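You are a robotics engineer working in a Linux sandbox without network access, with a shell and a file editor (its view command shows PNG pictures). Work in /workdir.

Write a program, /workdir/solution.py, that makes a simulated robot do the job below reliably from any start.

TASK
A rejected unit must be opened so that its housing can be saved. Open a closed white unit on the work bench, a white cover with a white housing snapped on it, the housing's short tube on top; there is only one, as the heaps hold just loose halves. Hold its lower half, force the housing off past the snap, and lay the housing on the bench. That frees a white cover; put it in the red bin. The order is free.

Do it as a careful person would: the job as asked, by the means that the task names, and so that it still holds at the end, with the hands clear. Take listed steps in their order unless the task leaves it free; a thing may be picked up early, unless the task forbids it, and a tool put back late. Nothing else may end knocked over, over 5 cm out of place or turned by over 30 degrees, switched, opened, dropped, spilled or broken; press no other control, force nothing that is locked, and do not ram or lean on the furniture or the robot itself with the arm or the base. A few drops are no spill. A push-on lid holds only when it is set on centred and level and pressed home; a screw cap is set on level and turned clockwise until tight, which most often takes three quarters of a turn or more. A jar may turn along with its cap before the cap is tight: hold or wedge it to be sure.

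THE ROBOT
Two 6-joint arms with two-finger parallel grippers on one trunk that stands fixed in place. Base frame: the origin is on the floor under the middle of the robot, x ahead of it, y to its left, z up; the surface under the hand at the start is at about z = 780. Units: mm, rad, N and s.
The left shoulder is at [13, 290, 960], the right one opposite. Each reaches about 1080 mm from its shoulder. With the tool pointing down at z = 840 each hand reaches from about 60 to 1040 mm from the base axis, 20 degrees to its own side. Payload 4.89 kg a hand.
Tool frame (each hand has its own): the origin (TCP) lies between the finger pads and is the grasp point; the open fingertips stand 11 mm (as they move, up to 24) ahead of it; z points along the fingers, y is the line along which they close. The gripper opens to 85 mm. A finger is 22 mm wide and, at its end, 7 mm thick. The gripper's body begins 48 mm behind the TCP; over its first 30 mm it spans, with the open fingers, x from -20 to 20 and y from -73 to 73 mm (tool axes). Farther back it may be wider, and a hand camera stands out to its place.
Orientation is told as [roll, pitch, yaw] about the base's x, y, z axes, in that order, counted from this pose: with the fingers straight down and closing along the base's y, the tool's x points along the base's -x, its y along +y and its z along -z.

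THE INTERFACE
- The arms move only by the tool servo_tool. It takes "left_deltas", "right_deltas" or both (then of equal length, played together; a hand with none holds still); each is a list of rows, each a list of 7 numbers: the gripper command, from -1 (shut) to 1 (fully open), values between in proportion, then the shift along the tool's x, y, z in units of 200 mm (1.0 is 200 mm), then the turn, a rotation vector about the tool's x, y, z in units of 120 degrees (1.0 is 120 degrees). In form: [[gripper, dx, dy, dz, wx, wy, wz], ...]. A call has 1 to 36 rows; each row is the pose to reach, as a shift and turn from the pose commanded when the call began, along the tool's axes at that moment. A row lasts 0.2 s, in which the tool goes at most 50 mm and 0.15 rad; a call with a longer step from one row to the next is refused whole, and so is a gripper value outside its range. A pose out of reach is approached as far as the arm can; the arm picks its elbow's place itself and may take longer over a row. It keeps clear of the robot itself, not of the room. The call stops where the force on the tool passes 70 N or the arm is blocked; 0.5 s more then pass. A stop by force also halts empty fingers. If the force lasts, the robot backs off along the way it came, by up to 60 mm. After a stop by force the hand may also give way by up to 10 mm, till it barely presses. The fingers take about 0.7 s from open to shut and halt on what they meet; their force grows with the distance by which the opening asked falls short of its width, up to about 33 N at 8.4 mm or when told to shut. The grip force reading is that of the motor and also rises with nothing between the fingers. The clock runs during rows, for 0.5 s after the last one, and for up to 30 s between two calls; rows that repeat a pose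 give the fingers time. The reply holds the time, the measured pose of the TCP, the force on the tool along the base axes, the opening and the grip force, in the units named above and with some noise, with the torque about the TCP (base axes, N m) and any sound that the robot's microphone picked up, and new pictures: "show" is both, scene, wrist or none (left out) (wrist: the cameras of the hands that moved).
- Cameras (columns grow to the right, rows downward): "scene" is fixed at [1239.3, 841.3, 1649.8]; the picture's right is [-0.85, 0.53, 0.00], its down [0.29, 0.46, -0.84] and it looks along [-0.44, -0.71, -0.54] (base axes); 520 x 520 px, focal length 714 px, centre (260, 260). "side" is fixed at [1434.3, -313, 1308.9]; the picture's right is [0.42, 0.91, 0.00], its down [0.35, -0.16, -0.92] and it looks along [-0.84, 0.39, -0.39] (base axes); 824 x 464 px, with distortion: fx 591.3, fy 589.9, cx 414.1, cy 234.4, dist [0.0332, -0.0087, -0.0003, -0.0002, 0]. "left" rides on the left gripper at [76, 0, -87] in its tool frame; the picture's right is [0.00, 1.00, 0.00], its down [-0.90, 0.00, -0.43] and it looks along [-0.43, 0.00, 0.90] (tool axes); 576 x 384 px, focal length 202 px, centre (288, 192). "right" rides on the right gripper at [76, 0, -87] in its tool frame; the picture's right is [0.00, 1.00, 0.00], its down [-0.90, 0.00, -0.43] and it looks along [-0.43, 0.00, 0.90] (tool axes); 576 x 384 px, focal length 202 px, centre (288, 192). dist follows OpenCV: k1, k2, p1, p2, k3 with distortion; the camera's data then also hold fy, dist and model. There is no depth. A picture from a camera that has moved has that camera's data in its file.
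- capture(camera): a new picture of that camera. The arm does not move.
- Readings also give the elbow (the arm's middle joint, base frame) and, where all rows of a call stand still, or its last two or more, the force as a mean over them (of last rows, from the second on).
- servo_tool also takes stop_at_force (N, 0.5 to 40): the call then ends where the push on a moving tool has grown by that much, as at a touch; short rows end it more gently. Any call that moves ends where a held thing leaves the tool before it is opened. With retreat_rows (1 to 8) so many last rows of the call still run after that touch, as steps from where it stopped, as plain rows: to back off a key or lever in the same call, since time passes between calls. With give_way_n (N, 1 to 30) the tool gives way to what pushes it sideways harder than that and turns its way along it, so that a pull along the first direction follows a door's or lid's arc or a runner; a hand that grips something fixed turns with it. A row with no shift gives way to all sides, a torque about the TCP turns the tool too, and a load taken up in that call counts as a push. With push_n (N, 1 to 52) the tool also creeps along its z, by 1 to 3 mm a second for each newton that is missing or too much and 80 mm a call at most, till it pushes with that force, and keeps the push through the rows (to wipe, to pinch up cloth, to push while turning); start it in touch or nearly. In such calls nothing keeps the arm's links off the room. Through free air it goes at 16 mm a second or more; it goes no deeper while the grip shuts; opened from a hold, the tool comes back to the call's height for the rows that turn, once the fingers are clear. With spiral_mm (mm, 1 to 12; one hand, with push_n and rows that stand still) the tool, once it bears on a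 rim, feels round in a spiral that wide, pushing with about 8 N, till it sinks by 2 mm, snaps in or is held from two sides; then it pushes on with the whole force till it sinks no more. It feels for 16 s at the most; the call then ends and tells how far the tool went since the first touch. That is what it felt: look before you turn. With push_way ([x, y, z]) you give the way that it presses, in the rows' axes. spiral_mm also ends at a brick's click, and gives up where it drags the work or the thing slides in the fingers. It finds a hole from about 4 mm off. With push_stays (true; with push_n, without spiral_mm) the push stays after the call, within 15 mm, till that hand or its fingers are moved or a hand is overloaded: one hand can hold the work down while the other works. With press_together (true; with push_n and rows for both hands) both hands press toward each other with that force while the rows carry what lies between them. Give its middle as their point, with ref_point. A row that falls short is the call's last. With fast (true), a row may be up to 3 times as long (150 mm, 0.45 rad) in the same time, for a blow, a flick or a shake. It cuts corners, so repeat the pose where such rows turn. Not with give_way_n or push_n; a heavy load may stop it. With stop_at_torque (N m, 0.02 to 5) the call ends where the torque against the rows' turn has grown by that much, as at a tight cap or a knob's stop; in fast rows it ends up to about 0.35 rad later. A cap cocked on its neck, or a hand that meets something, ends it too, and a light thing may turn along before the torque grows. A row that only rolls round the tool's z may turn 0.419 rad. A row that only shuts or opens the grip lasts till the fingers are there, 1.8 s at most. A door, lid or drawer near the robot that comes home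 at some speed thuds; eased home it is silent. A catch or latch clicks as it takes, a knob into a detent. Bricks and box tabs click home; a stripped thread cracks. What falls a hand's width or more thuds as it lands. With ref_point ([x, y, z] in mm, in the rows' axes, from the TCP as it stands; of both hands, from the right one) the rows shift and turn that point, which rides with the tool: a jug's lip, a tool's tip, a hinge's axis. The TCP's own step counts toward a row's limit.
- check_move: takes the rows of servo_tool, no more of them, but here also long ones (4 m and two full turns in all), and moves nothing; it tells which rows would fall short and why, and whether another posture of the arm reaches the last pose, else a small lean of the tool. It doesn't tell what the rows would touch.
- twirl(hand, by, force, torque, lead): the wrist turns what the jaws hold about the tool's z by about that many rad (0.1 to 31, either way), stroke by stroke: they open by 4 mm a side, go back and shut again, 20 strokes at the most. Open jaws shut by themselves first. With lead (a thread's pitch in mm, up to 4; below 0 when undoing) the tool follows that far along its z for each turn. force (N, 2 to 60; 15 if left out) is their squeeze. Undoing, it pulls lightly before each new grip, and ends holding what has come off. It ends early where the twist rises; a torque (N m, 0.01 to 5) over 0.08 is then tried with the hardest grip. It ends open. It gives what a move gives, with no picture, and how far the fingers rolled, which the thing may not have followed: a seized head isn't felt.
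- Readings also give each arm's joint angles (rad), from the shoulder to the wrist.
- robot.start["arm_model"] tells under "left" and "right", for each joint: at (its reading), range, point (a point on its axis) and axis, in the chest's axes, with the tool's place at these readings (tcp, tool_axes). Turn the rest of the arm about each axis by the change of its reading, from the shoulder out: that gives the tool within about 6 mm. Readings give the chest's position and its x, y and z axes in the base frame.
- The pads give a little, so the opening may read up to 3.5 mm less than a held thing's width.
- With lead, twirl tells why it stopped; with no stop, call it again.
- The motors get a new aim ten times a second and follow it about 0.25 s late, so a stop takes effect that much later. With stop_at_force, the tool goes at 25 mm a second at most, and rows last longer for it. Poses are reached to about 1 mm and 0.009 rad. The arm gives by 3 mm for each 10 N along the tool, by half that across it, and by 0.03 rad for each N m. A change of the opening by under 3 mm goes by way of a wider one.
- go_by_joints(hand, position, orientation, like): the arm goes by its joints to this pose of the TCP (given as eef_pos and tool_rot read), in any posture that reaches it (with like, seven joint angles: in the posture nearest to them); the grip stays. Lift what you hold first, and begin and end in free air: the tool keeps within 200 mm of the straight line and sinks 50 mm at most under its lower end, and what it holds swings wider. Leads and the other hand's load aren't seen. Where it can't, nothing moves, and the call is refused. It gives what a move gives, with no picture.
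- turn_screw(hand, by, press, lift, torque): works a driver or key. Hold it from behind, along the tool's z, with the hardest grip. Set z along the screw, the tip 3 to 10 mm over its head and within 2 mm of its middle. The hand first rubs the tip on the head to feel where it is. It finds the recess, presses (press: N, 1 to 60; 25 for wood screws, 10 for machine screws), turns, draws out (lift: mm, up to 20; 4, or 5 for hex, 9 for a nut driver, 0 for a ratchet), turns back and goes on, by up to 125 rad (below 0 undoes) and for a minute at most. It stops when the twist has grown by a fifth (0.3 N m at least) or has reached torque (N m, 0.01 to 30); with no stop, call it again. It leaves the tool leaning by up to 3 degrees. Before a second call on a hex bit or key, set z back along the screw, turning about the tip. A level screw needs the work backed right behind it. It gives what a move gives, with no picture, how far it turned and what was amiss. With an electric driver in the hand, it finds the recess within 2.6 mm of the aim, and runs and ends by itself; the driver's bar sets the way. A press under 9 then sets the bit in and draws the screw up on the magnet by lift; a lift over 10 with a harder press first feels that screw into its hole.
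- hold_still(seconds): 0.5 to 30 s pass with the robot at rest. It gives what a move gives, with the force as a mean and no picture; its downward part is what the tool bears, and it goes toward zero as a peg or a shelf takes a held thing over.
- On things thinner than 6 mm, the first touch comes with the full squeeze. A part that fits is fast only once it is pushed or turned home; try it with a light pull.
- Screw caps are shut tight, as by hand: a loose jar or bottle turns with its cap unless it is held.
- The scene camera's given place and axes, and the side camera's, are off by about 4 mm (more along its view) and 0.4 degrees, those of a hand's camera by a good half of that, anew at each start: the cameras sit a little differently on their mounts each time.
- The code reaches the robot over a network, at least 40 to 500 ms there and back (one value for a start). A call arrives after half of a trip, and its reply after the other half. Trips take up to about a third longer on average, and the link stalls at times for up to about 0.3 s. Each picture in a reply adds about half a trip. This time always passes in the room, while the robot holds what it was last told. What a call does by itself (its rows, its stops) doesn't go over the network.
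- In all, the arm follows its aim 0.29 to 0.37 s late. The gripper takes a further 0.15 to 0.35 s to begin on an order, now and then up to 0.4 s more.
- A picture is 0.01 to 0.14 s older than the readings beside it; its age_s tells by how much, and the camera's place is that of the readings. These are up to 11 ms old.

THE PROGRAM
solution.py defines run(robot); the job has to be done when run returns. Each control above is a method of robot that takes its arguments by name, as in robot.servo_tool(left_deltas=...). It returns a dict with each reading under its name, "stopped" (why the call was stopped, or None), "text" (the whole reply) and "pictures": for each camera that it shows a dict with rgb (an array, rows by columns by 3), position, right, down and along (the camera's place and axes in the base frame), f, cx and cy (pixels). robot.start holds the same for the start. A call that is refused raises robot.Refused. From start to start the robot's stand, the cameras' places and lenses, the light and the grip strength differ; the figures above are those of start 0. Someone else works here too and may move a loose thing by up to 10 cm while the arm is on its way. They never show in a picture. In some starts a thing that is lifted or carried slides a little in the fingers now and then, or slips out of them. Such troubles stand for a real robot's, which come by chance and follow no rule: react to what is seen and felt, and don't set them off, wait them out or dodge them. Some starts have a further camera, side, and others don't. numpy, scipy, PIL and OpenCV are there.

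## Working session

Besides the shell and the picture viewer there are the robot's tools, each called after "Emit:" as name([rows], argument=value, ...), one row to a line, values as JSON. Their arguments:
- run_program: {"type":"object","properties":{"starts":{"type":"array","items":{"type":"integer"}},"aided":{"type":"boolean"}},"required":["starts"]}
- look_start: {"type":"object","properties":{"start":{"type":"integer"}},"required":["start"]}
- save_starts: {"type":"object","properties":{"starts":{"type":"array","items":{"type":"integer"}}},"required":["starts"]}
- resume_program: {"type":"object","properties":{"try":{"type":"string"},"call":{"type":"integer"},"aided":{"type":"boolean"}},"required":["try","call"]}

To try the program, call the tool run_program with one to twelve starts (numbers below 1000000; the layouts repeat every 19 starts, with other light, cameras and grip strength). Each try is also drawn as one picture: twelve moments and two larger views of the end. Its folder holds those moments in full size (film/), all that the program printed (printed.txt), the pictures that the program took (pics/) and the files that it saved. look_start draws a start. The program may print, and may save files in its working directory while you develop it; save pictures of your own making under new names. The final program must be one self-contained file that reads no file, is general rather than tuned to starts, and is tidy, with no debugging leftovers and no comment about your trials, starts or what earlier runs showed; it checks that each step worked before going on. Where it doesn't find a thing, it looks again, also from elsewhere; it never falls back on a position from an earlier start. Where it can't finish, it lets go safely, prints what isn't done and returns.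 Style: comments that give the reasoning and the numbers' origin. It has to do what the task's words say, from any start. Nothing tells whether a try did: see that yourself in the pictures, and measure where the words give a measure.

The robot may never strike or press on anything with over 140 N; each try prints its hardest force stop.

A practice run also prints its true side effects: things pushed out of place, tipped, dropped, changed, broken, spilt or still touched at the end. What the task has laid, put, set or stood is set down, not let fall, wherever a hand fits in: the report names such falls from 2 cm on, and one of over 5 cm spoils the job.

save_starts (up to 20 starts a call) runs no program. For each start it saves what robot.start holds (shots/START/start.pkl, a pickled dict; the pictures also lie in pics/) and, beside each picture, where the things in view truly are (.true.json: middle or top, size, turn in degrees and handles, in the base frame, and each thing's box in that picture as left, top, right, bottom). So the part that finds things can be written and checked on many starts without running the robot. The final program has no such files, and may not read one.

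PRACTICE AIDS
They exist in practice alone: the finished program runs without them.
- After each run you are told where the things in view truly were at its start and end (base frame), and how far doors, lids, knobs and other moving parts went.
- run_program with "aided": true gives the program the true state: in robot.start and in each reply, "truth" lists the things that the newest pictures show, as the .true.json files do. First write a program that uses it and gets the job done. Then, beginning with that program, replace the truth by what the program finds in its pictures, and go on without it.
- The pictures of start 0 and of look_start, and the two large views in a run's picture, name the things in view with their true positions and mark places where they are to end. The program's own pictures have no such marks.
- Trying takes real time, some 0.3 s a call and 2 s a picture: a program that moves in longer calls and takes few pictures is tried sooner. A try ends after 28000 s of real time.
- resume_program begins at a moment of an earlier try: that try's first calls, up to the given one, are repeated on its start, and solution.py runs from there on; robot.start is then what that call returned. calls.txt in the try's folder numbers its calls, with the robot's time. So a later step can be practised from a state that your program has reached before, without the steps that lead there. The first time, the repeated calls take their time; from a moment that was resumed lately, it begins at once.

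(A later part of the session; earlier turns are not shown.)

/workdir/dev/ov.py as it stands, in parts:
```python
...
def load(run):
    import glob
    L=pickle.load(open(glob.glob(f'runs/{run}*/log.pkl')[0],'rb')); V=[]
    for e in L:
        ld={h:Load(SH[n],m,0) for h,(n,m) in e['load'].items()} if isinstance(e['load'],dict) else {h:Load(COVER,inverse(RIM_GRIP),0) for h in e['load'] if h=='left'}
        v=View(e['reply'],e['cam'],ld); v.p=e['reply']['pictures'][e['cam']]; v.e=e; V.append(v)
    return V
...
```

```bash
cd /workdir; cat dev/p1_geo.py dev/p2_shape.py dev/p3_see.py dev/tail.py dev/mk.sh dev/ov.py
```

```text
"""Open the rejected unit: save its housing, put its cover in the red bin.

The right hand lifts the unit by the housing's tube and tips it by 45 degrees,
low over a clear part of the bench.  The left hand pinches the cover's rim from
the side and the right hand draws the housing off.  The housing is laid on the
bench and the cover is set down on the floor of the bin.

The parts are located by fitting their edges in the hand cameras' pictures.
Units are mm, N and degrees; a pose is a 4 x 4 matrix in the base frame.
"""
import itertools

import cv2
import numpy as np
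from scipy import ndimage, optimize
from scipy.spatial.transform import Rotation

X, Y, Z = np.eye(3)
BENCH = 780.0                       # height of the bench top, as given
DOWN = np.diag([-1.0, 1.0, -1.0])   # tool axes at roll = pitch = yaw = 0
HANDS = ("left", "right")


class Setback(Exception):
    """A step didn't work.  The job goes on from the state that it left."""


# ---------------------------------------------------------------- geometry

def unit(v):
    v = np.asarray(v, float)
    return v / np.maximum(np.linalg.norm(v, axis=-1, keepdims=True), 1e-9)


def turn(axis, degrees):
    return Rotation.from_rotvec(unit(axis) * np.radians(degrees)).as_matrix()


def angle(a, b):
    """Degrees between two directions."""
    return np.degrees(np.arccos(np.clip(unit(a) @ unit(b), -1, 1)))


def axes(z, x):
    """Axes with the given z, and with x as near the given one as can be."""
    z = unit(z)
    y = unit(np.cross(z, x))
    return np.column_stack([np.cross(y, z), y, z])


def pose(rotation=np.eye(3), position=(0, 0, 0)):
    m = np.eye(4)
    m[:3, :3], m[:3, 3] = rotation, position
    return m


def shifted(m, by):
    return pose(m[:3, :3], m[:3, 3] + by)


def apply(m, points):
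    return np.asarray(points, float) @ m[:3, :3].T + m[:3, 3]


def inverse(m):
    return pose(m[:3, :3].T, -m[:3, :3].T @ m[:3, 3])


def gap(a, b):
    """Distance and angle between two poses."""
    spin = Rotation.from_matrix(a[:3, :3].T @ b[:3, :3]).magnitude()
    return np.linalg.norm(a[:3, 3] - b[:3, 3]), np.degrees(spin)


def grid(*ranges):
    return np.array(list(itertools.product(*ranges)), float)


# ---------------------------------------------------------------- the parts
# Part frame: the origin is the middle of the tube's mouth, z points out of the
# tube, y toward the body's round end, x across its two flat sides.  The sizes
# were triangulated from close pictures of the parts.

WIDTH = 64.0        # across the flat sides, alike for housing and cover
TUBE = 25.4         # the opening of fingers that hold the tube
DECK = -25.5        # the housing's top face
SEAM = -34.4        # where housing and cover meet
SOLE = -40.6        # the cover's underside: its rim is only 6 mm high
SIDE_END = -10.8    # y at which a screw boss ends the free part of one flat side
BOSSES = [(-35.7, -34.4), (-35.7, -13.7), (-24.3, 25.7), (35.4, -44.6),
          (35.4, -39.0), (27.9, 21.9)]
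CUP = (19.4, 28.8)  # a shallow cup on the housing, beside the tube
CUP_BOSSES = [(10.2, 40.6), (26.4, 41.2), (33.4, 24.2)]
PINS = [(-20.8, -32.4, -53.2), (20.4, -32.4, -53.2), (-20.5, 2.8, -53.2),
        (11.5, 19.3, -46.8)]    # under the cover: x, y, and z of the tip


def circle(centre, radius):
    a = np.linspace(0, 2 * np.pi, max(8, int(2.5 * radius)), endpoint=False)
    return np.asarray(centre) + radius * np.column_stack([np.cos(a), np.sin(a)])


def body_outline(inset=0.0):
    """A half circle, two flat sides and a wavy end, which may be set in."""
    a = np.linspace(0, np.pi, 41)
    r = WIDTH / 2
    x = np.linspace(-r, r, 27)
    y = np.interp(x, [-32, -28, -22, -15, -8, 0, 15, 21, 26, 32],
                  [-35.5, -39.5, -42.3, -44.2, -45.2, -45.6, -45.2, -46, -47.6, -49.7]) + inset
    return np.vstack([r * np.column_stack([np.cos(a), np.sin(a)]),
                      np.linspace([-r, 0], [-r, y[0]], 15)[1:-1],
                      np.column_stack([x, y]),
                      np.linspace([r, y[-1]], [r, 0], 21)[1:-1]])


def peg(centre, radius, low, high, top_radius=None):
    foot = circle(centre, radius)
    return foot, centre + (foot - centre) * (top_radius or radius) / radius, low, high


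class Shape:
    """A part as a union of upright blocks (lower outline, upper outline, low,
    high) less some hollows, with points along the edges that a camera may see."""

    CELL = 0.5
    CORNER = np.array([-45.0, -56.0, -58.0])
    CELLS = np.array([180, 210, 124])

    def __init__(self, name, blocks, hollows, rests):
        self.name = name
        self.rests = unit(rests)    # the ways it can lie: 'up' in the part frame
        self.solid = np.zeros(self.CELLS[::-1], np.uint8)
        edges = []
        for sign, group in ((1, blocks), (-1, hollows)):
            for lower, upper, low, high in group:
                self._fill(lower, upper, low, high, sign > 0)
                edges += self._edges(lower, upper, low, high, sign)
        self.points, self.along, self.outward, self.before, self.after = (
            np.concatenate(e) for e in zip(*edges))
        self.box = np.array([self.points.min(0) - 6, self.points.max(0) + 6])
        self.middle = self.box.mean(0)

    def _fill(self, lower, upper, low, high, value):
        for k in range(self.CELLS[2]):
            t = (self.CORNER[2] + k * self.CELL - low) / (high - low)
            if 0 <= t <= 1:
                cells = (lower + t * (upper - lower) - self.CORNER[:2]) / self.CELL
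                cv2.fillPoly(self.solid[k], [np.round(cells).astype(np.int32)], int(value))

    @staticmethod
    def _edges(lower, upper, low, high, sign):
        """Rims always show as edges.  An upright line shows only where the wall
        turns away from the eye, so the normals before and after it are kept."""
        n = len(lower)
        foot, head = np.c_[lower, np.full(n, low)], np.c_[upper, np.full(n, high)]
        never = np.zeros((n, 3))
        edges = []
        for rim, up in ((foot, -Z), (head, Z)):
            along = unit(np.roll(rim, -1, 0) - np.roll(rim, 1, 0))
            edges.append((rim, along, sign * np.cross(along, Z) + up, never, never))
        if sign > 0:
            after = np.cross(unit(np.roll(foot, -1, 0) - foot), Z)
            before = np.roll(after, 1, 0)
            for z in np.arange(low + 1.5, high - 1, 2.5):
                line = foot + (head - foot) * (z - low) / (high - low)
                edges.append((line, unit(head - foot), unit(before + after), before, after))
        return edges

    def seen_from(self, eye):
        """Indices of the edge points in sight from a place in the part frame."""
        rays = unit(eye - self.points)
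        keep = np.flatnonzero((rays * self.before).sum(1) * (rays * self.after).sum(1) <= 0)
        first = self.points[keep] + 0.9 * self.outward[keep]
        reach = np.r_[0:12:1.0, 12:90:2.0]
        cells = (first[:, None] + rays[keep, None] * reach[:, None] - self.CORNER) / self.CELL
        i, j, k = np.clip(np.round(cells).astype(int), 0, self.CELLS - 1).transpose(2, 0, 1)
        return keep[~self.solid[k, j, i].any(1)]

    def resting(self, up, yaw, xy):
        """Its pose lying on the bench, with its middle over xy."""
        rotation = turn(Z, yaw) @ axes(up, X).T
        x, y, _ = rotation @ self.middle
        return pose(rotation, [xy[0] - x, xy[1] - y, BENCH - (self.points @ up).min()])


def make_shapes():
    def bosses(low, high):
        return [peg(b, 2.7, low, high) for b in BOSSES]

    def slot(x):
        side = np.linspace(-26.4, -20.4, 4)
        ring = np.vstack([np.c_[np.full(4, x + 0.9), side], np.c_[np.full(4, x - 0.9), side[::-1]]])
        return ring, ring, DECK - 1, DECK

    top = [(body_outline(), body_outline(0.5), SEAM, DECK),
           peg((0, 0), 13.0, DECK, 0, 12.3), peg(CUP, 13.0, -28.0, -19.8)]
    top += [peg(b, 2.5, -26.5, -19.8) for b in CUP_BOSSES]
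    top_hollows = [peg((0, 0), 10.5, DECK, 0), peg(CUP, 11.4, -24.0, -19.8), slot(-29.4), slot(29.2)]
    bottom = [(body_outline(11.0), body_outline(), SOLE, SEAM)]     # chamfered at the wavy end
    bottom += [peg((x, y), 1.2, z, SOLE, 2.0) for x, y, z in PINS]
    hole = [peg((0, 0), 9.6, SOLE, SEAM)]
    on_pins = (-0.137, -0.165, 0.977)   # on two long pins and the short one
    return (Shape("unit", top + bottom + bosses(-37.2, -30.8), top_hollows + hole, [on_pins]),
            Shape("housing", top + bosses(SEAM, -30.8), top_hollows, [Z]),
            Shape("cover", bottom + bosses(-37.2, SEAM), hole, [on_pins, -Z]))


UNIT, HOUSING, COVER = make_shapes()


# ---------------------------------------------------------------- seeing

def fingertips(opening):
    """How far the fingertips stand ahead of the TCP.  They swing on 57 mm
    links, from the given 24 mm when shut to 11 mm when fully open."""
    return np.sqrt(57.15 ** 2 - (opening / 2 - 6.2) ** 2) - 33.15


def hand_boxes(opening):
    """Boxes round the pads, the finger links and the body, in the tool frame."""
    w, tip = opening / 2, fingertips(opening)
    boxes = [([-38, -38, -200], [38, 38, -78]), ([-20, -40, -78], [20, 40, -48])]
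    for s in (-1, 1):
        boxes += [([-12, s * (w - 1), -40], [12, s * (w + 9), tip + 1]),
                  ([-9, s * (w + 5), -40], [9, s * (w + 15), tip - 4]),
                  ([-20, s * min(w, 12), -78], [20, s * 73, tip - 56]),
                  ([-15, s * w, -60], [15, s * (w + 25), tip - 36])]
    return np.array(boxes, float)


def hand_points(opening):
    """Points all over the hand, with the camera, a 28 mm block behind its
    lens, and the box that stands out on the other side."""
    boxes = np.concatenate([hand_boxes(opening), [([-56, -18, -118], [-35, 18, -78])]])
    camera = apply(pose(turn(Y, -25.5), [76, 0, -87]), grid([-14, 0, 14], [-18, 0, 18], [-28, -14, 0]))
    return np.vstack([grid(*np.linspace(low, high, 6).T) for low, high in boxes] + [camera])


def tool_pose(reply, hand):
    rotation = Rotation.from_euler("xyz", reply[hand + "_tool_rot"]).as_matrix() @ DOWN
    return pose(rotation, reply[hand + "_eef_pos"])


def sample(image, pixels):
    flat = np.ascontiguousarray(pixels, np.float32).reshape(-1, pixels.shape[-2], 2)
    out = cv2.remap(image, flat, None, cv2.INTER_LINEAR)
    return out.reshape(pixels.shape[:-1] + image.shape[2:])


class View:
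    """One picture of a hand camera, with the hands where they then stood."""

    def __init__(self, reply, camera, loads):
        p = reply["pictures"][camera]
        self.camera = camera
        self.eye = np.array(p["position"], float)
        self.axes = np.column_stack([p["right"], p["down"], p["along"]])
        self.f, self.centre = p["f"], np.array([p["cx"], p["cy"]]) - 0.5
        self.hands = [(inverse(tool_pose(reply, h)), hand_boxes(reply[h + "_opening"])) for h in HANDS]
        self.loads = [(inverse(tool_pose(reply, h) @ load.in_hand), load.shape.box[None])
                      for h, load in loads.items()]
        self.rgb = cv2.GaussianBlur(p["rgb"].astype(np.float32), (0, 0), 0.7)
        # The green bench lacks red and the bin lacks green; white has both.  Dividing
        # by the local brightness makes the contrast the same in light and in shade.
        white = self.rgb[..., :2].min(2)
        gy, gx = np.gradient(white) / (cv2.GaussianBlur(white, (0, 0), 8) + 25)
        self.slope = np.dstack([gx, gy])
        # Edge direction as a doubled angle, of length near 1 at any clear edge.
        self.grain = np.dstack([gx * gx - gy * gy, 2 * gx * gy]) / (gx * gx + gy * gy + 0.03 ** 2)[..., None]

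    def project(self, points):
        c = (points - self.eye) @ self.axes
        return self.centre + self.f * c[..., :2] / np.maximum(c[..., 2:], 1.0)

    def shows(self, points, laden=True):
        """Which points are in the picture and not behind a hand, nor, if laden,
        behind what the hands hold."""
        pixels = self.project(points)
        free = ((pixels > 2) & (pixels < np.array(self.rgb.shape[1::-1]) - 3)).all(1)
        for to_tool, boxes in self.hands + (self.loads if laden else []):
            eye = apply(to_tool, self.eye)
            ray = apply(to_tool, points) - eye + 1e-9
            a, b = (boxes[:, 0, None] - eye) / ray, (boxes[:, 1, None] - eye) / ray
            enter, leave = np.minimum(a, b).max(2), np.maximum(a, b).min(2)
            free &= ~((enter < leave) & (leave > 0) & (enter < 1)).any(0)
        return free

    def edges(self, shape, at):
        """The shape's edge points in sight at a pose, and their normals in the picture."""
        seen = shape.seen_from(apply(inverse(at), self.eye))
        seen = seen[self.shows(apply(at, shape.points[seen]), laden=False)]
        points = apply(at, shape.points[seen])
        along = self.project(points + shape.along[seen] @ at[:3, :3].T) - self.project(points)
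        return points, unit(along[:, ::-1] * [1, -1])


def agreement(grain, pixels, normals):
    """Per point, 1 where the picture has an edge running as the model's does."""
    nx, ny = normals.T
    return (sample(grain, pixels) * np.column_stack([nx * nx - ny * ny, 2 * nx * ny])).sum(-1)


def refine(shape, views, at, reaches=(7, 5, 4, 3, 2, 2, 2)):
    """Draw the shape's edges onto the pictures' edges, looking so many pixels
    to each side.  Each camera may be off its given place, as stated, and most
    so along its view.  Returns the pose and the mean agreement there."""
    cameras = sorted({v.camera for v in views})
    off = np.zeros((len(cameras), 3))
    for reach in reaches:
        middle = apply(at, shape.middle)
        normal = np.diag(1 / np.r_[[8] * 3, [0.15] * 3, np.tile([1.1, 1.1, 2.2], len(cameras)) / 5] ** 2)
        pull = -normal @ np.r_[np.zeros(6), off.ravel()]
        for view in views:
            c = cameras.index(view.camera)
            points, normals = view.edges(shape, shifted(at, view.axes @ off[c]))
            if len(points) < 10:
                continue
            steps = np.arange(-reach, reach + 0.1, 0.25)
            pixels = view.project(points)
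            slope = sample(view.slope, pixels[:, None] + normals[:, None] * steps[:, None])
            across = np.abs((slope * normals[:, None]).sum(2))
            strength = np.maximum(2 * across - np.linalg.norm(slope, axis=2), 0)
            best = (np.sqrt(strength) * np.exp(-0.5 * (steps / (1.5 * reach)) ** 2)).argmax(1)
            miss, found = steps[best], strength[np.arange(len(best)), best]
            weight = found ** 2 / (found ** 2 + 0.04 ** 2) / (1 + (miss / (0.4 * reach)) ** 2)
            rate = np.column_stack([((view.project(points + e) - pixels) * normals).sum(1) for e in np.eye(3)])
            jacobian = np.zeros((len(points), len(pull)))
            jacobian[:, :6] = np.c_[rate, np.cross(points - middle, rate)]
            jacobian[:, 6 + 3 * c:9 + 3 * c] = rate @ view.axes
            normal += jacobian.T @ (jacobian * weight[:, None])
            pull += jacobian.T @ (miss * weight)
        step = np.linalg.solve(normal, pull)
        spin = Rotation.from_rotvec(step[3:6]).as_matrix()
        at = pose(spin, middle + step[:3] - spin @ middle) @ at
        off += step[6:].reshape(-1, 3)
    marks = [np.zeros(10)]      # so that a shape all but out of sight scores low
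    for view in views:
        points, normals = view.edges(shape, shifted(at, view.axes @ off[cameras.index(view.camera)]))
        if len(points):
            marks.append(agreement(view.grain, view.project(points), normals))
    return at, np.concatenate(marks).mean()


def search(shape, views, guesses, shifts, keep=5):
    """Try every guess at every shift on blurred edges, then refine the best few."""
    blurred = [cv2.GaussianBlur(v.grain, (0, 0), 2.0) for v in views]
    ranked = []
    for guess in guesses:
        total, count = np.zeros(len(shifts)), 10
        for view, grain in zip(views, blurred):
            points, normals = view.edges(shape, guess)
            if len(points):
                total += agreement(grain, view.project(points + shifts[:, None]), normals).sum(1)
                count += len(points)
        ranked.append((total.max() / count, shifted(guess, shifts[total.argmax()])))
    ranked.sort(key=lambda r: -r[0])
    return max((refine(shape, views, at) for _, at in ranked[:keep]), key=lambda r: r[1])




# ======== development logging only
import pickle as _pk, time as _tm
np.set_printoptions(precision=1, suppress=True, linewidth=200)
_LOG = []; _J = []
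_print = print; _F = open('dev.txt', 'w')
def _dev(*a): _print(*a, file=_F, flush=True)
def print(*a): _print(*a); _dev(_t(), '>>', *a)
def _t(): return '%5.1f' % _J[0].now['time_s']
def _wrap(obj, name, fmt):
    f = getattr(obj, name) if not isinstance(obj, dict) else obj[name]
    def g(*a, **k):
        r = f(*a, **k)
        try: s = fmt(r, *a, **k)
        except Exception as e: s = 'fmt ' + repr(e)
        if s: _dev(_t(), name, s)
        return r
    if isinstance(obj, dict): obj[name] = g
    else: setattr(obj, name, g)
_init = Job.__init__
def _i(self, robot): _init(self, robot); _J.append(self)
Job.__init__ = _i
def _look(self, hand):
    c = self.robot.capture(camera=hand)
    r = {**{k: v for k, v in self.now.items() if k not in ('pictures', 'text', 'arm_model')}, 'pictures': c['pictures'], 'truth': c.get('truth')}
    v = View(r, hand, self.load); v.k = len(_LOG); _LOG.append({'reply': r, 'cam': hand, 'load': {h: (l.shape.name, l.in_hand) for h, l in self.load.items()}, 'fits': []}); return v
Arms.look = _look
def _s(r, shape, views, *a, **k):
    for v in views: _LOG[v.k]['fits'].append((shape.name, r[0], r[1]))
    return f"{shape.name} v{[v.k for v in views]} {r[1]:.2f} {r[0][:3,3]} n{100*r[0][:3,2]} u{100*r[0][:3,0]}"
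_wrap(globals(), 'search', _s)
_wrap(globals(), 'find_bin', lambda r, views, *a: f"v{[v.k for v in views]} " + ('None' if r is None else f"{r[:2,3]} {np.degrees(np.arctan2(r[1,0], r[0,0])):.1f}"))
_wrap(globals(), 'white_in_bin', lambda r, *a: str(r))
def _ch(r, s, hand, cams):
    m = s.load[hand].in_hand @ (TUBE_GRIP if hand == 'right' else RIM_GRIP)
    return f"{hand} {r} off {m[:3,3]} rot {np.degrees(Rotation.from_matrix(m[:3,:3]).as_rotvec())}"
_wrap(Job, 'check_hold', _ch)
_wrap(Arms, 'fingers', lambda r, s, h, w: f"{h} {r}" if not w else '')
_pc = Job.pinch_cover
def _pc2(self, at):
    r = _pc(self, at); _dev(_t(), 'miss %.1f' % ((inverse(at) @ r)[2, 3]), 'tcp', (inverse(r) @ self.tool('left'))[:3, 3]); return r
Job.pinch_cover = _pc2
_wrap(Job, 'lower_onto', lambda r, s, h, l: f"{h} {r} {s.lowest(h) - l:.1f}")
_wrap(Job, 'plan_bin', lambda r, s: f"{r[1][:3,3]} z{100*r[1][:3,2]} x{100*r[1][:3,0]}")
_wrap(Job, 'drag_clear', lambda r, s, at: f"{at[:3,3]} -> {s.lost[COVER]}")
_wrap(Job, 'pull', lambda r, s, at: f"pop {s.heard_pop}")
_run = run
def run(robot):
    try: _run(robot)
    finally:
        _dev('time', _t()); _pk.dump(_LOG, open('log.pkl', 'wb'))
#!/bin/bash
cd /workdir
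{ cat dev/p1_geo.py dev/p2_shape.py dev/p3_see.py dev/p4_room.py dev/p5_arms.py dev/p6_job.py; for f in "$@"; do cat dev/$f.py; done; } > solution.py
python -c "import solution" && wc -l solution.py
import sys,pickle,time; sys.path.insert(0,'dev')
from mont import crop,tile
exec(''.join(open(f'dev/{f}.py').read() for f in ('p1_geo','p2_shape','p3_see','p4_room','p5_arms','p6_job')))
np.set_printoptions(precision=2,suppress=True,linewidth=170)
SH={s.name:s for s in (UNIT,HOUSING,COVER)}
def load(run):
    import glob
    L=pickle.load(open(glob.glob(f'runs/{run}*/log.pkl')[0],'rb')); V=[]
    for e in L:
        ld={h:Load(SH[n],m,0) for h,(n,m) in e['load'].items()} if isinstance(e['load'],dict) else {h:Load(COVER,inverse(RIM_GRIP),0) for h in e['load'] if h=='left'}
        v=View(e['reply'],e['cam'],ld); v.p=e['reply']['pictures'][e['cam']]; v.e=e; V.append(v)
    return V
def draw(v,shape,at,txt='',W=480,H=400,mm=130,dots=True):
    im,M=crop(v.p,apply(at,shape.middle),mm=mm,W=W,H=H,gam=0.7)
    pts,nr=v.edges(shape,at); px=v.project(pts)
    if len(pts) and dots:
        ag=agreement(v.grain,px,nr)
        for q,a in zip(px@M[:,:2].T+M[:,2],ag): cv2.circle(im,(int(round(q[0])),int(round(q[1]))),1,(0,255,0) if a>0.4 else (0,0,255),-1)
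    cv2.putText(im,txt,(5,20),0,0.6,(0,255,255),2); return im
def whole(v,txt=''):
    im=(255*(v.p['rgb'][:,:,::-1]/255.)**0.8).astype(np.uint8); im=cv2.resize(im,(480,320),interpolation=cv2.INTER_AREA); im=np.pad(im,((0,80),(0,0),(0,0)))
    cv2.putText(im,txt,(5,350),0,0.6,(0,255,255),2); return im
if __name__=='__main__':
    V=load(sys.argv[1]); ims=[]
    for a in sys.argv[2:]:
        k=int(a.rstrip('wr')); v=V[k]
        if a.endswith('w') or not v.e['fits']: ims.append(whole(v,a))
        else:
            n,at,sc=max(v.e['fits'],key=lambda f:f[2]); ims.append(draw(v,SH[n],at,f'{k} {n} {sc:.2f}',dots=not a.endswith('r')))
    cv2.imwrite('v/z.png',tile(ims,4))
```

```bash
cd /workdir; ls runs/011_start2 | head; du -sh runs/011_start2/*; wc -l runs/011_start2/dev.txt; head -c 600 runs/011_start2/printed.txt; echo; sed -n 60,330p runs/011_start2/dev.txt | cut -c1-200 | tail -130
```

```text
calls.txt
dev.txt
film
film.png
pics
printed.txt
solution.py
396K	runs/011_start2/calls.txt
476K	runs/011_start2/dev.txt
2.4M	runs/011_start2/film
1.2M	runs/011_start2/film.png
1.4G	runs/011_start2/pics
4.0K	runs/011_start2/printed.txt
56K	runs/011_start2/solution.py
8937 runs/011_start2/dev.txt
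Setback: the cover slipped out of the left hand
Setback: the cover slipped out of the left hand
Setback: the cover slipped out of the left hand
Setback: the cover slipped out of the left hand

508.0 white_in_bin 0
511.7 find_bin v[106] [853.8 118.2] -0.3
511.7 white_in_bin 376
517.0 search cover v[107] 0.62 [682.7  41.  829.3] n[-8.5 -6.4 99.4] u[-99.4   7.4  -8. ]
517.0 search housing v[107] 0.25 [670.9  46.8 817.6] n[-14.1   8.7  98.6] u[-96.1  22.6 -15.7]
524.5 search cover v[108] 0.68 [683.2  40.8 831. ] n[-1.3 -3.  99.9] u[-99.8   6.6  -1.1]
524.5 drag_clear [683.2  40.8 831. ] -> [721.7  92.8 886.9]
524.5 find_bin v[109] [856.8 120.4] 1.2
530.8 find_bin v[110] [849.7 117.5] -0.5
530.8 white_in_bin 2128
533.0 find_bin v[111] [852.2 117.7] -0.7
533.0 white_in_bin 564
535.3 find_bin v[112] [853.8 118.1] -0.5
535.3 white_in_bin 308
540.6 search cover v[113] 0.64 [682.6  41.2 829.1] n[-9.  -6.  99.4] u[-99.4   7.4  -8.5]
540.6 search housing v[113] 0.27 [670.6  47.3 820.8] n[-23.7   7.   96.9] u[-97.    3.7 -24. ]
548.2 search cover v[114] 0.68 [683.4  41.2 831.2] n[ -1.5  -1.6 100. ] u[-99.8   6.6  -1.4]
548.2 drag_clear [683.4  41.2 831.2] -> [721.7  92.8 886.9]
548.2 find_bin v[115] [859.6 117.8] 4.6
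554.2 find_bin v[116] [850.1 116.4] -0.6
554.2 white_in_bin 1944
556.5 find_bin v[117] [851.9 117.9] -1.4
556.5 white_in_bin 676
558.8 find_bin v[118] [853.8 118.7] -0.7
558.8 white_in_bin 364
564.1 search cover v[119] 0.62 [682.5  41.6 829.3] n[-8.3 -4.7 99.5] u[-99.4   7.5  -7.9]
564.1 search housing v[119] 0.33 [683.8  41.7 828. ] n[ 0.1 -6.2 99.8] u[-99.8   5.6   0.4]
571.7 search cover v[120] 0.68 [683.2  41.  831.1] n[ -1.5  -2.3 100. ] u[-99.8   6.7  -1.3]
571.7 drag_clear [683.2  41.  831.1] -> [721.7  92.8 886.9]
571.7 find_bin v[121] [860.9 118.8] 3.5
577.8 find_bin v[122] [849.5 116.7] -0.6
577.8 white_in_bin 2104
580.1 find_bin v[123] [851.5 117.3] -1.0
580.1 white_in_bin 724
582.4 find_bin v[124] [854. 119.] -0.6
582.4 white_in_bin 328
587.6 search cover v[125] 0.62 [682.7  41.8 828.1] n[-9.9 -3.9 99.4] u[-99.2   8.   -9.6]
587.6 search housing v[125] 0.28 [683.8  42.5 829. ] n[ 2.1 -3.9 99.9] u[-99.9   3.9   2.3]
595.2 search cover v[126] 0.68 [683.1  40.9 831.3] n[-1.9 -2.6 99.9] u[-99.8   6.8  -1.7]
595.2 drag_clear [683.1  40.9 831.3] -> [721.7  92.8 886.9]
595.2 find_bin v[127] [867.3 120.8] 2.9
601.5 find_bin v[128] [849.4 117.1] -0.5
601.5 white_in_bin 1904
603.9 find_bin v[129] [851.6 117.5] -1.1
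603.9 white_in_bin 652
606.1 find_bin v[130] [853.9 119.1] -0.6
606.1 white_in_bin 280
611.4 search cover v[131] 0.61 [682.1  41.4 828.3] n[-10.4  -4.7  99.3] u[-99.2   7.8 -10. ]
611.4 search housing v[131] 0.26 [670.1  47.8 822.6] n[-23.2   8.9  96.9] u[-97.2   3.  -23.5]
619.0 search cover v[132] 0.68 [682.9  41.3 831. ] n[-2.1 -2.4 99.9] u[-99.7   6.9  -1.9]
619.0 drag_clear [682.9  41.3 831. ] -> [721.7  92.8 886.9]
619.0 find_bin v[133] [859.5 118.4] 3.8
625.2 find_bin v[134] [849.  116.7] -0.5
625.2 white_in_bin 2116
627.5 find_bin v[135] [851.7 117.6] -0.8
627.5 white_in_bin 720
629.8 find_bin v[136] [853.6 118.5] -0.5
629.8 white_in_bin 280
635.2 search cover v[137] 0.62 [682.8  41.5 829. ] n[-8.8 -5.2 99.5] u[-99.4   7.3  -8.4]
635.2 search housing v[137] 0.29 [683.6  42.1 828.8] n[ 0.9 -5.1 99.9] u[-99.9   4.3   1.1]
642.8 search cover v[138] 0.67 [683.1  40.9 831.1] n[-2.  -2.5 99.9] u[-99.8   6.6  -1.8]
642.8 drag_clear [683.1  40.9 831.1] -> [721.7  92.8 886.9]
642.8 find_bin v[139] [860.3 117.8] 3.4
648.9 find_bin v[140] [849.2 116.7] -0.7
648.9 white_in_bin 2096
651.1 find_bin v[141] [852.3 117.6] -0.9
651.1 white_in_bin 640
653.4 find_bin v[142] [853.4 118.9] -0.6
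653.4 white_in_bin 264
658.7 search cover v[143] 0.29 [711.3 -69.7 849.7] n[ -0.1 -15.6  98.8] u[-98.9 -14.9  -2.5]
658.7 search cover v[143] 0.63 [682.6  41.4 828.6] n[-9.7 -5.3 99.4] u[-99.3   7.6  -9.3]
658.7 search housing v[143] 0.27 [670.3  47.5 822.6] n[-24.4   7.8  96.7] u[-96.9   1.9 -24.6]
667.2 search cover v[144] 0.68 [683.3  41.  830.6] n[ -1.4  -2.5 100. ] u[-99.8   6.3  -1.2]
667.2 drag_clear [683.3  41.  830.6] -> [721.7  92.8 886.9]
667.2 find_bin v[145] [857.9 120.3] 0.6
673.3 find_bin v[146] [849.7 117.2] -0.6
673.3 white_in_bin 2072
675.6 find_bin v[147] [852.1 117.3] -0.8
675.6 white_in_bin 612
677.8 find_bin v[148] [853.2 118.7] -0.3
677.8 white_in_bin 340
683.2 search cover v[149] 0.64 [683.   41.9 829.2] n[-8.4 -3.7 99.6] u[-99.4   7.9  -8. ]
683.2 search housing v[149] 0.29 [670.1  47.4 822. ] n[-25.2   7.1  96.5] u[-96.7   2.2 -25.4]
690.6 search cover v[150] 0.69 [682.9  41.1 830.8] n[-2.4 -2.8 99.9] u[-99.7   6.7  -2.2]
690.6 drag_clear [682.9  41.1 830.8] -> [721.7  92.8 886.9]
690.6 find_bin v[151] [856.6 120.1] 1.1
696.9 find_bin v[152] [849.9 117.3] -0.5
696.9 white_in_bin 2132
699.2 find_bin v[153] [851.2 117.8] -0.7
699.2 white_in_bin 712
701.5 find_bin v[154] [853.5 119. ] -0.7
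701.5 white_in_bin 120
706.7 search cover v[155] 0.64 [682.5  41.  829. ] n[-9.4 -6.3 99.4] u[-99.3   7.4  -9. ]
706.7 search housing v[155] 0.28 [670.4  46.9 821. ] n[-25.1   5.7  96.6] u[-96.7   2.6 -25.3]
714.3 search cover v[156] 0.67 [683.2  41.2 831.1] n[-1.7 -2.8 99.9] u[-99.7   6.9  -1.5]
714.3 drag_clear [683.2  41.2 831.1] -> [721.7  92.8 886.9]
714.3 find_bin v[157] [860.  119.5] 4.9
720.5 find_bin v[158] [848.4 117. ] -0.1
720.5 white_in_bin 2080
722.8 find_bin v[159] [852.  117.7] -1.4
722.8 white_in_bin 636
725.0 find_bin v[160] [853.7 118.8] -0.8
725.0 white_in_bin 252
730.3 search cover v[161] 0.63 [682.7  41.5 828.2] n[-9.8 -4.9 99.4] u[-99.3   7.5  -9.4]
730.3 search housing v[161] 0.28 [670.8  47.6 820.8] n[-22.2   8.1  97.2] u[-97.3   4.7 -22.7]
737.8 search cover v[162] 0.69 [683.6  41.3 830.9] n[ -1.   -1.9 100. ] u[-99.8   6.6  -0.9]
737.8 drag_clear [683.6  41.3 830.9] -> [721.7  92.8 886.9]
737.8 find_bin v[163] [867.1 119.5] 3.6
744.1 find_bin v[164] [849.4 117.4] -0.5
744.1 white_in_bin 1928
746.4 find_bin v[165] [852.  117.4] -1.1
746.4 white_in_bin 724
748.7 find_bin v[166] [853.6 118.4] -0.3
748.7 white_in_bin 400
754.0 search cover v[167] 0.63 [683.   41.7 829.2] n[-8.9 -4.6 99.5] u[-99.3   7.6  -8.5]
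754.0 search housing v[167] 0.27 [681.2  45.1 799.5] n[ 9.7 -2.  99.5] u[-99.5   3.7   9.8]
761.5 search cover v[168] 0.68 [683.   41.  830.7] n[-1.9 -3.  99.9] u[-99.8   6.7  -1.7]
761.5 drag_clear [683.   41.  830.7] -> [721.7  92.8 886.9]
761.5 find_bin v[169] [860.1 118.5] 3.5
767.6 find_bin v[170] [849.5 117. ] -0.8
767.6 white_in_bin 2076
769.9 find_bin v[171] [851.2 117.4] -1.2
769.9 white_in_bin 724
772.1 find_bin v[172] [853.1 119.4] -0.2
772.1 white_in_bin 292
777.4 search cover v[173] 0.61 [683.   41.7 828.5] n[-9.2 -4.4 99.5] u[-99.3   8.1  -8.9]
777.4 search housing v[173] 0.28 [670.2  47.2 821.3] n[-23.5   5.6  97. ] u[-97.1   3.9 -23.8]
785.0 search cover v[174] 0.69 [683.6  41.2 831. ] n[ -0.7  -2.3 100. ] u[-99.8   6.3  -0.5]
785.0 drag_clear [683.6  41.2 831. ] -> [721.7  92.8 886.9]
785.0 find_bin v[175] [859.8 119.7] 4.2
```

```bash
cd /workdir; sed -n 1,62p runs/011_start2/dev.txt | cut -c1-200; ls runs/011_start2/pics | head -5; ls runs/011_start2/pics | wc -l
```

```text
  1.2 search unit v[0, 1] 0.51 [ 547.2 -140.6  827. ] n[ 8.6 15.9 98.4] u[99.6 -1.7 -8.4]
 10.0 search unit v[2] 0.68 [ 548.3 -138.3  834.2] n[14.3 16.1 97.7] u[ 99.   -1.4 -14.3]
 17.2 fingers right 25.7
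 28.5 search unit v[3, 4] 0.48 [528.6  -7.1 864.7] n[ -1.8 -66.6  74.6] u[100.   -1.1   1.5]
 28.5 check_hold right True off [-1.9 -0.1  5.8] rot [ 1.   3.4 -0. ]
 47.8 fingers left 64.1
 47.8 miss 2.0 tcp [  0.2   8.8 -47.5]
 53.2 pull pop True
 56.5 search housing v[5] 0.67 [528.9 -37.2 892.9] n[ -0.  -70.   71.4] u[100.    0.5   0.5]
 56.5 check_hold right True off [-0.4 -0.7  0.9] rot [-0.1  0.7 -0.3]
 62.6 lower_onto right True 3.2
 66.2 search housing v[6] 0.70 [526.9 -20.6 817.8] n[ -0.   -0.3 100. ] u[100.    0.6   0. ]
 72.0 find_bin v[7] [857.2 120.4] -0.4
 73.9 plan_bin [857.4 144.4 921.6] z[ 33.8  17.1 -92.5] x[-5.2 98.5 16.3]
 77.4 search cover v[8] 0.42 [636.9 103.1 896.3] n[  7.8 -96.6 -24.5] u[93.4 -1.6 35.8]
 77.4 check_hold left True off [-2.1  0.   4.8] rot [-1.1  4.9  0.1]
 77.4 find_bin v[8] [848.9 116. ] -1.2
 77.4 plan_bin [849.4 140.  926.7] z[ 34.   16.7 -92.5] x[-3.9 98.6 16.3]
 82.6 >> Setback: the cover slipped out of the left hand
 82.6 find_bin v[9] [857.1 120.3] -0.4
 88.8 find_bin v[10] [849.5 112.8] -0.7
 88.8 white_in_bin 2140
 91.3 find_bin v[11] [850.3 113.6] 0.1
 91.3 white_in_bin 488
 93.6 find_bin v[12] [851.3 112.8] -0.5
 93.6 white_in_bin 320
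 99.2 search cover v[13] 0.28 [728.3 -78.1 787.9] n[-30.1  37.4  87.7] u[ -5.3  91.2 -40.7]
 99.2 search cover v[13] 0.23 [741.6 350.6 843.2] n[-27.  -13.3  95.4] u[-96.3   3.8 -26.7]
 99.2 search cover v[13] 0.19 [690.7 143.7 830.6] n[17.7 13.7 97.5] u[ 36.7 -92.8   6.4]
 99.2 search cover v[13] 0.25 [820.2 250.9 817.6] n[-22.4  12.6  96.7] u[-31.7  92.8 -19.4]
105.3 search cover v[14, 15] 0.55 [570.4 171.8 832.6] n[-21.7   0.7  97.6] u[-36.   92.9  -8.6]
105.3 search housing v[14, 15] 0.21 [579.1 172.5 827.1] n[-6.6  1.9 99.8] u[-35.6  93.4  -4.1]
113.6 search cover v[16] 0.70 [572.  170.9 828.6] n[-16.2   5.   98.5] u[-33.8  93.5 -10.3]
121.3 fingers left 64.3
122.9 find_bin v[17] [856.3 119.3] 0.5
125.0 plan_bin [846.5  95.2 898.9] z[ 33.3 -25.6 -90.8] x[ -8.  -96.7  24.3]
128.0 >> Setback: the cover slipped out of the left hand
128.0 find_bin v[18] [855.3 118.2] 0.6
135.5 search cover v[19] 0.65 [573.9  98.5 825.9] n[-27.9  -2.1  96. ] u[-82.1  52.3 -22.7]
135.5 search housing v[19] 0.35 [572.5 100.9 813.3] n[-44.6   4.6  89.4] u[-74.8  52.9 -40. ]
142.1 search cover v[20] 0.72 [576.5  95.3 828.2] n[-16.4  -7.7  98.3] u[-86.   49.9 -10.4]
149.8 fingers left 63.9
151.4 find_bin v[21] [856.  118.4] 0.4
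153.5 plan_bin [846.1  94.3 898.6] z[ 33.2 -25.7 -90.8] x[ -8.2 -96.6  24.3]
156.2 >> Setback: the cover slipped out of the left hand
156.2 find_bin v[22] [855.7 118.5] 0.5
164.0 search cover v[23] 0.65 [598.7  70.1 826.7] n[-25.5   6.   96.5] u[-62.2  75.4 -21.1]
164.0 search housing v[23] 0.34 [597.   69.4 809.4] n[-48.8   7.2  87. ] u[-55.7  74.2 -37.4]
170.4 search cover v[24] 0.72 [600.2  66.4 828.4] n[-17.5  -1.   98.5] u[-66.1  74.2 -11. ]
179.3 fingers left 63.9
180.8 find_bin v[25] [855.2 118.6] 1.1
182.9 plan_bin [845.7  94.5 898.5] z[ 33.5 -25.3 -90.8] x[ -7.  -96.7  24.3]
186.2 search cover v[26] 0.55 [615.1  94.4 922.3] n[-45.4   9.8  88.6] u[-89.1  -5.2 -45.1]
186.2 check_hold left True off [ 3.7 -1.4 21.1] rot [  5.2 -98.8  -6.3]
186.2 find_bin v[26] [845.  111.1] 0.2
186.2 plan_bin [835.1  84.  901.1] z[ 33.1 -25.8 -90.8] x[ -8.6 -96.6  24.3]
191.1 >> Setback: the cover slipped out of the left hand
191.1 find_bin v[27] [853.6 115.8] 2.0
197.4 find_bin v[28] [844.8 113.3] -0.6
197.4 white_in_bin 2096
199.7 find_bin v[29] [847.7 113.8] -0.7
199.7 white_in_bin 720
000_left.json
000_left.png
000_right.json
000_right.png
000_scene.json
9730
```

```bash
cd /workdir; cat runs/011_start6/dev.txt | cut -c1-200; grep -h white_in_bin runs/011_start[0138]/dev.txt
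```

```text
  1.3 search unit v[0, 1] 0.52 [ 651.6 -142.9  827.2] n[11.9 15.7 98. ] u[ 99.3  -1.5 -11.8]
 11.6 search unit v[2] 0.65 [ 649.8 -139.4  828.5] n[14.1 16.7 97.6] u[ 99.   -1.  -14.1]
 22.1 fingers right 25.7
 35.2 search unit v[3, 4] 0.44 [631.7 -10.  868.5] n[  0.1 -68.1  73.2] u[100.    0.6   0.5]
 35.2 check_hold right True off [-1.  -1.2  0.5] rot [-0.2  1.8 -0.5]
 56.9 fingers left 64.0
 56.9 miss 2.5 tcp [ -0.6  10.2 -47.4]
 63.3 pull pop True
 67.8 >> Setback: the cover slipped out of the left hand
 67.8 search housing v[5] 0.58 [630.8 -36.8 894.3] n[ -4.9 -69.4  71.8] u[99.9 -3.5  3.4]
 67.8 check_hold right True off [-1.1 -1.   0.4] rot [2.6 0.7 0. ]
 75.2 lower_onto right True -1.1
 79.5 search housing v[6] 0.71 [631.6 -82.1 812.2] n[ -0.3  -0.3 100. ] u[99.1 13.1  0.4]
 86.2 find_bin v[7] [956.5 116. ] 2.4
 96.0 search cover v[8] 0.57 [634.2 131.7 834.4] n[ 9.6 16.5 98.2] u[ 99.3   5.7 -10.6]
 96.0 search housing v[8] 0.30 [636.1 129.6 817.5] n[-0.7 14.4 99. ] u[99.5  9.7 -0.7]
105.0 search cover v[9] 0.68 [636.4 132.2 830.5] n[10.2 16.4 98.1] u[ 99.1   6.5 -11.4]
114.7 fingers left 64.3
116.5 find_bin v[10] [957.4 116. ] 2.5
119.2 >> Setback: the bin is out of reach
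119.2 find_bin v[11] [956.7 115.9] 2.3
119.2 >> Setback: the bin is out of reach
119.2 find_bin v[12] [958.7 117. ] 4.2
119.2 >> Setback: the bin is out of reach
119.2 find_bin v[13] [956.2 116.1] 2.4
119.2 >> Setback: the bin is out of reach
133.0 lower_onto left True -0.2
143.2 >> Not done: putting the cover in the red bin
time 143.2
 97.2 white_in_bin 5584
 99.5 white_in_bin 4180
101.8 white_in_bin 3888
108.7 white_in_bin 6452
112.2 white_in_bin 4436
115.5 white_in_bin 7376
 99.4 white_in_bin 5636
101.5 white_in_bin 4228
103.9 white_in_bin 3960
 89.0 white_in_bin 2016
 91.8 white_in_bin 404
 94.5 white_in_bin 136
159.3 white_in_bin 5788
162.2 white_in_bin 4184
164.8 white_in_bin 4344
```

```bash
cd /workdir; cd runs/011_start2/pics; ls | sort -n | sed -n '400,$p' | xargs rm -f; ls | wc -l; cd ..; sed -n 1,5p calls.txt; awk '$0 ~ /19[0-9]\./' calls.txt | head -12; cd /workdir; sed -n 40,75p runs/011_start6/calls.txt; python - <<'E'
import pickle
s=pickle.load(open('shots/0/start.pkl','rb'))
import pprint; pprint.pprint(s['arm_model']['left'])
E
```

```text
399
1 1.2 s servo_tool
2 1.3 s capture
3 1.5 s capture
4 6.2 s servo_tool
5 6.3 s check_move
127 191.1 s servo_tool
128 191.2 s capture
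129 193.4 s servo_tool
130 195.6 s servo_tool
131 195.7 s check_move
132 197.4 s servo_tool
133 197.5 s capture
134 198.2 s check_move
135 199.7 s servo_tool
136 199.8 s capture
963 1191.6 s servo_tool
964 1193.0 s servo_tool
40 77.2 s servo_tool
41 79.5 s servo_tool
42 79.8 s capture
43 82.2 s servo_tool
44 86.2 s servo_tool
45 86.6 s capture
46 89.4 s servo_tool
47 91.6 s servo_tool
48 96.0 s servo_tool
49 96.4 s capture
50 100.4 s servo_tool
51 100.8 s check_move
52 105.0 s servo_tool
53 105.3 s capture
54 106.0 s check_move
55 107.6 s servo_tool
56 110.6 s servo_tool
57 112.0 s servo_tool
58 114.7 s servo_tool
59 116.5 s servo_tool
60 117.0 s capture
61 119.2 s servo_tool
62 120.4 s capture
63 122.1 s capture
64 123.8 s capture
65 126.6 s servo_tool
66 129.9 s servo_tool
67 133.0 s servo_tool
68 134.8 s servo_tool
69 137.0 s servo_tool
70 139.2 s servo_tool
71 143.2 s servo_tool
{'at': [0.35046, -0.04433, 0.0, 1.4865, 1.44217, 1.5708, 0.35029],
 'axis': [[0.0, 0.0, -1.0],
          [0.3433, 0.9392, 0.0],
          [0.0, 0.0, 0.0],
          [0.3433, 0.9392, 0.0],
          [-0.3433, -0.9392, 0.0],
          [0.9392, -0.3433, 0.0],
          [0.0, 0.0001, 1.0]],
 'point': [[60.0, 420.0, 0.0],
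           [12.6, 290.4, 0.0],
           [12.6, 290.4, 0.0],
           [39.9, 419.9, 424.6],
           [405.0, 286.4, 474.9],
           [361.4, 167.1, 474.9],
           [455.3, 132.8, 374.9]],
 'range': [[-2.96706, 2.96706],
           [-1.65806, 1.95477],
           [0.0, 0.0],
           [0.03491, 2.86234],
           [-1.15192, 4.76475],
           [-2.96706, 2.96706],
           [-3.05433, 3.05433]],
 'slides': [False, False, False, False, False, False, False],
 'tcp': [455.3, 132.8, 232.8],
 'tool_axes': [[-1.0, 0.0002, 0.0],
               [0.0002, 1.0, -0.0001],
               [0.0, -0.0001, -1.0]]}
```

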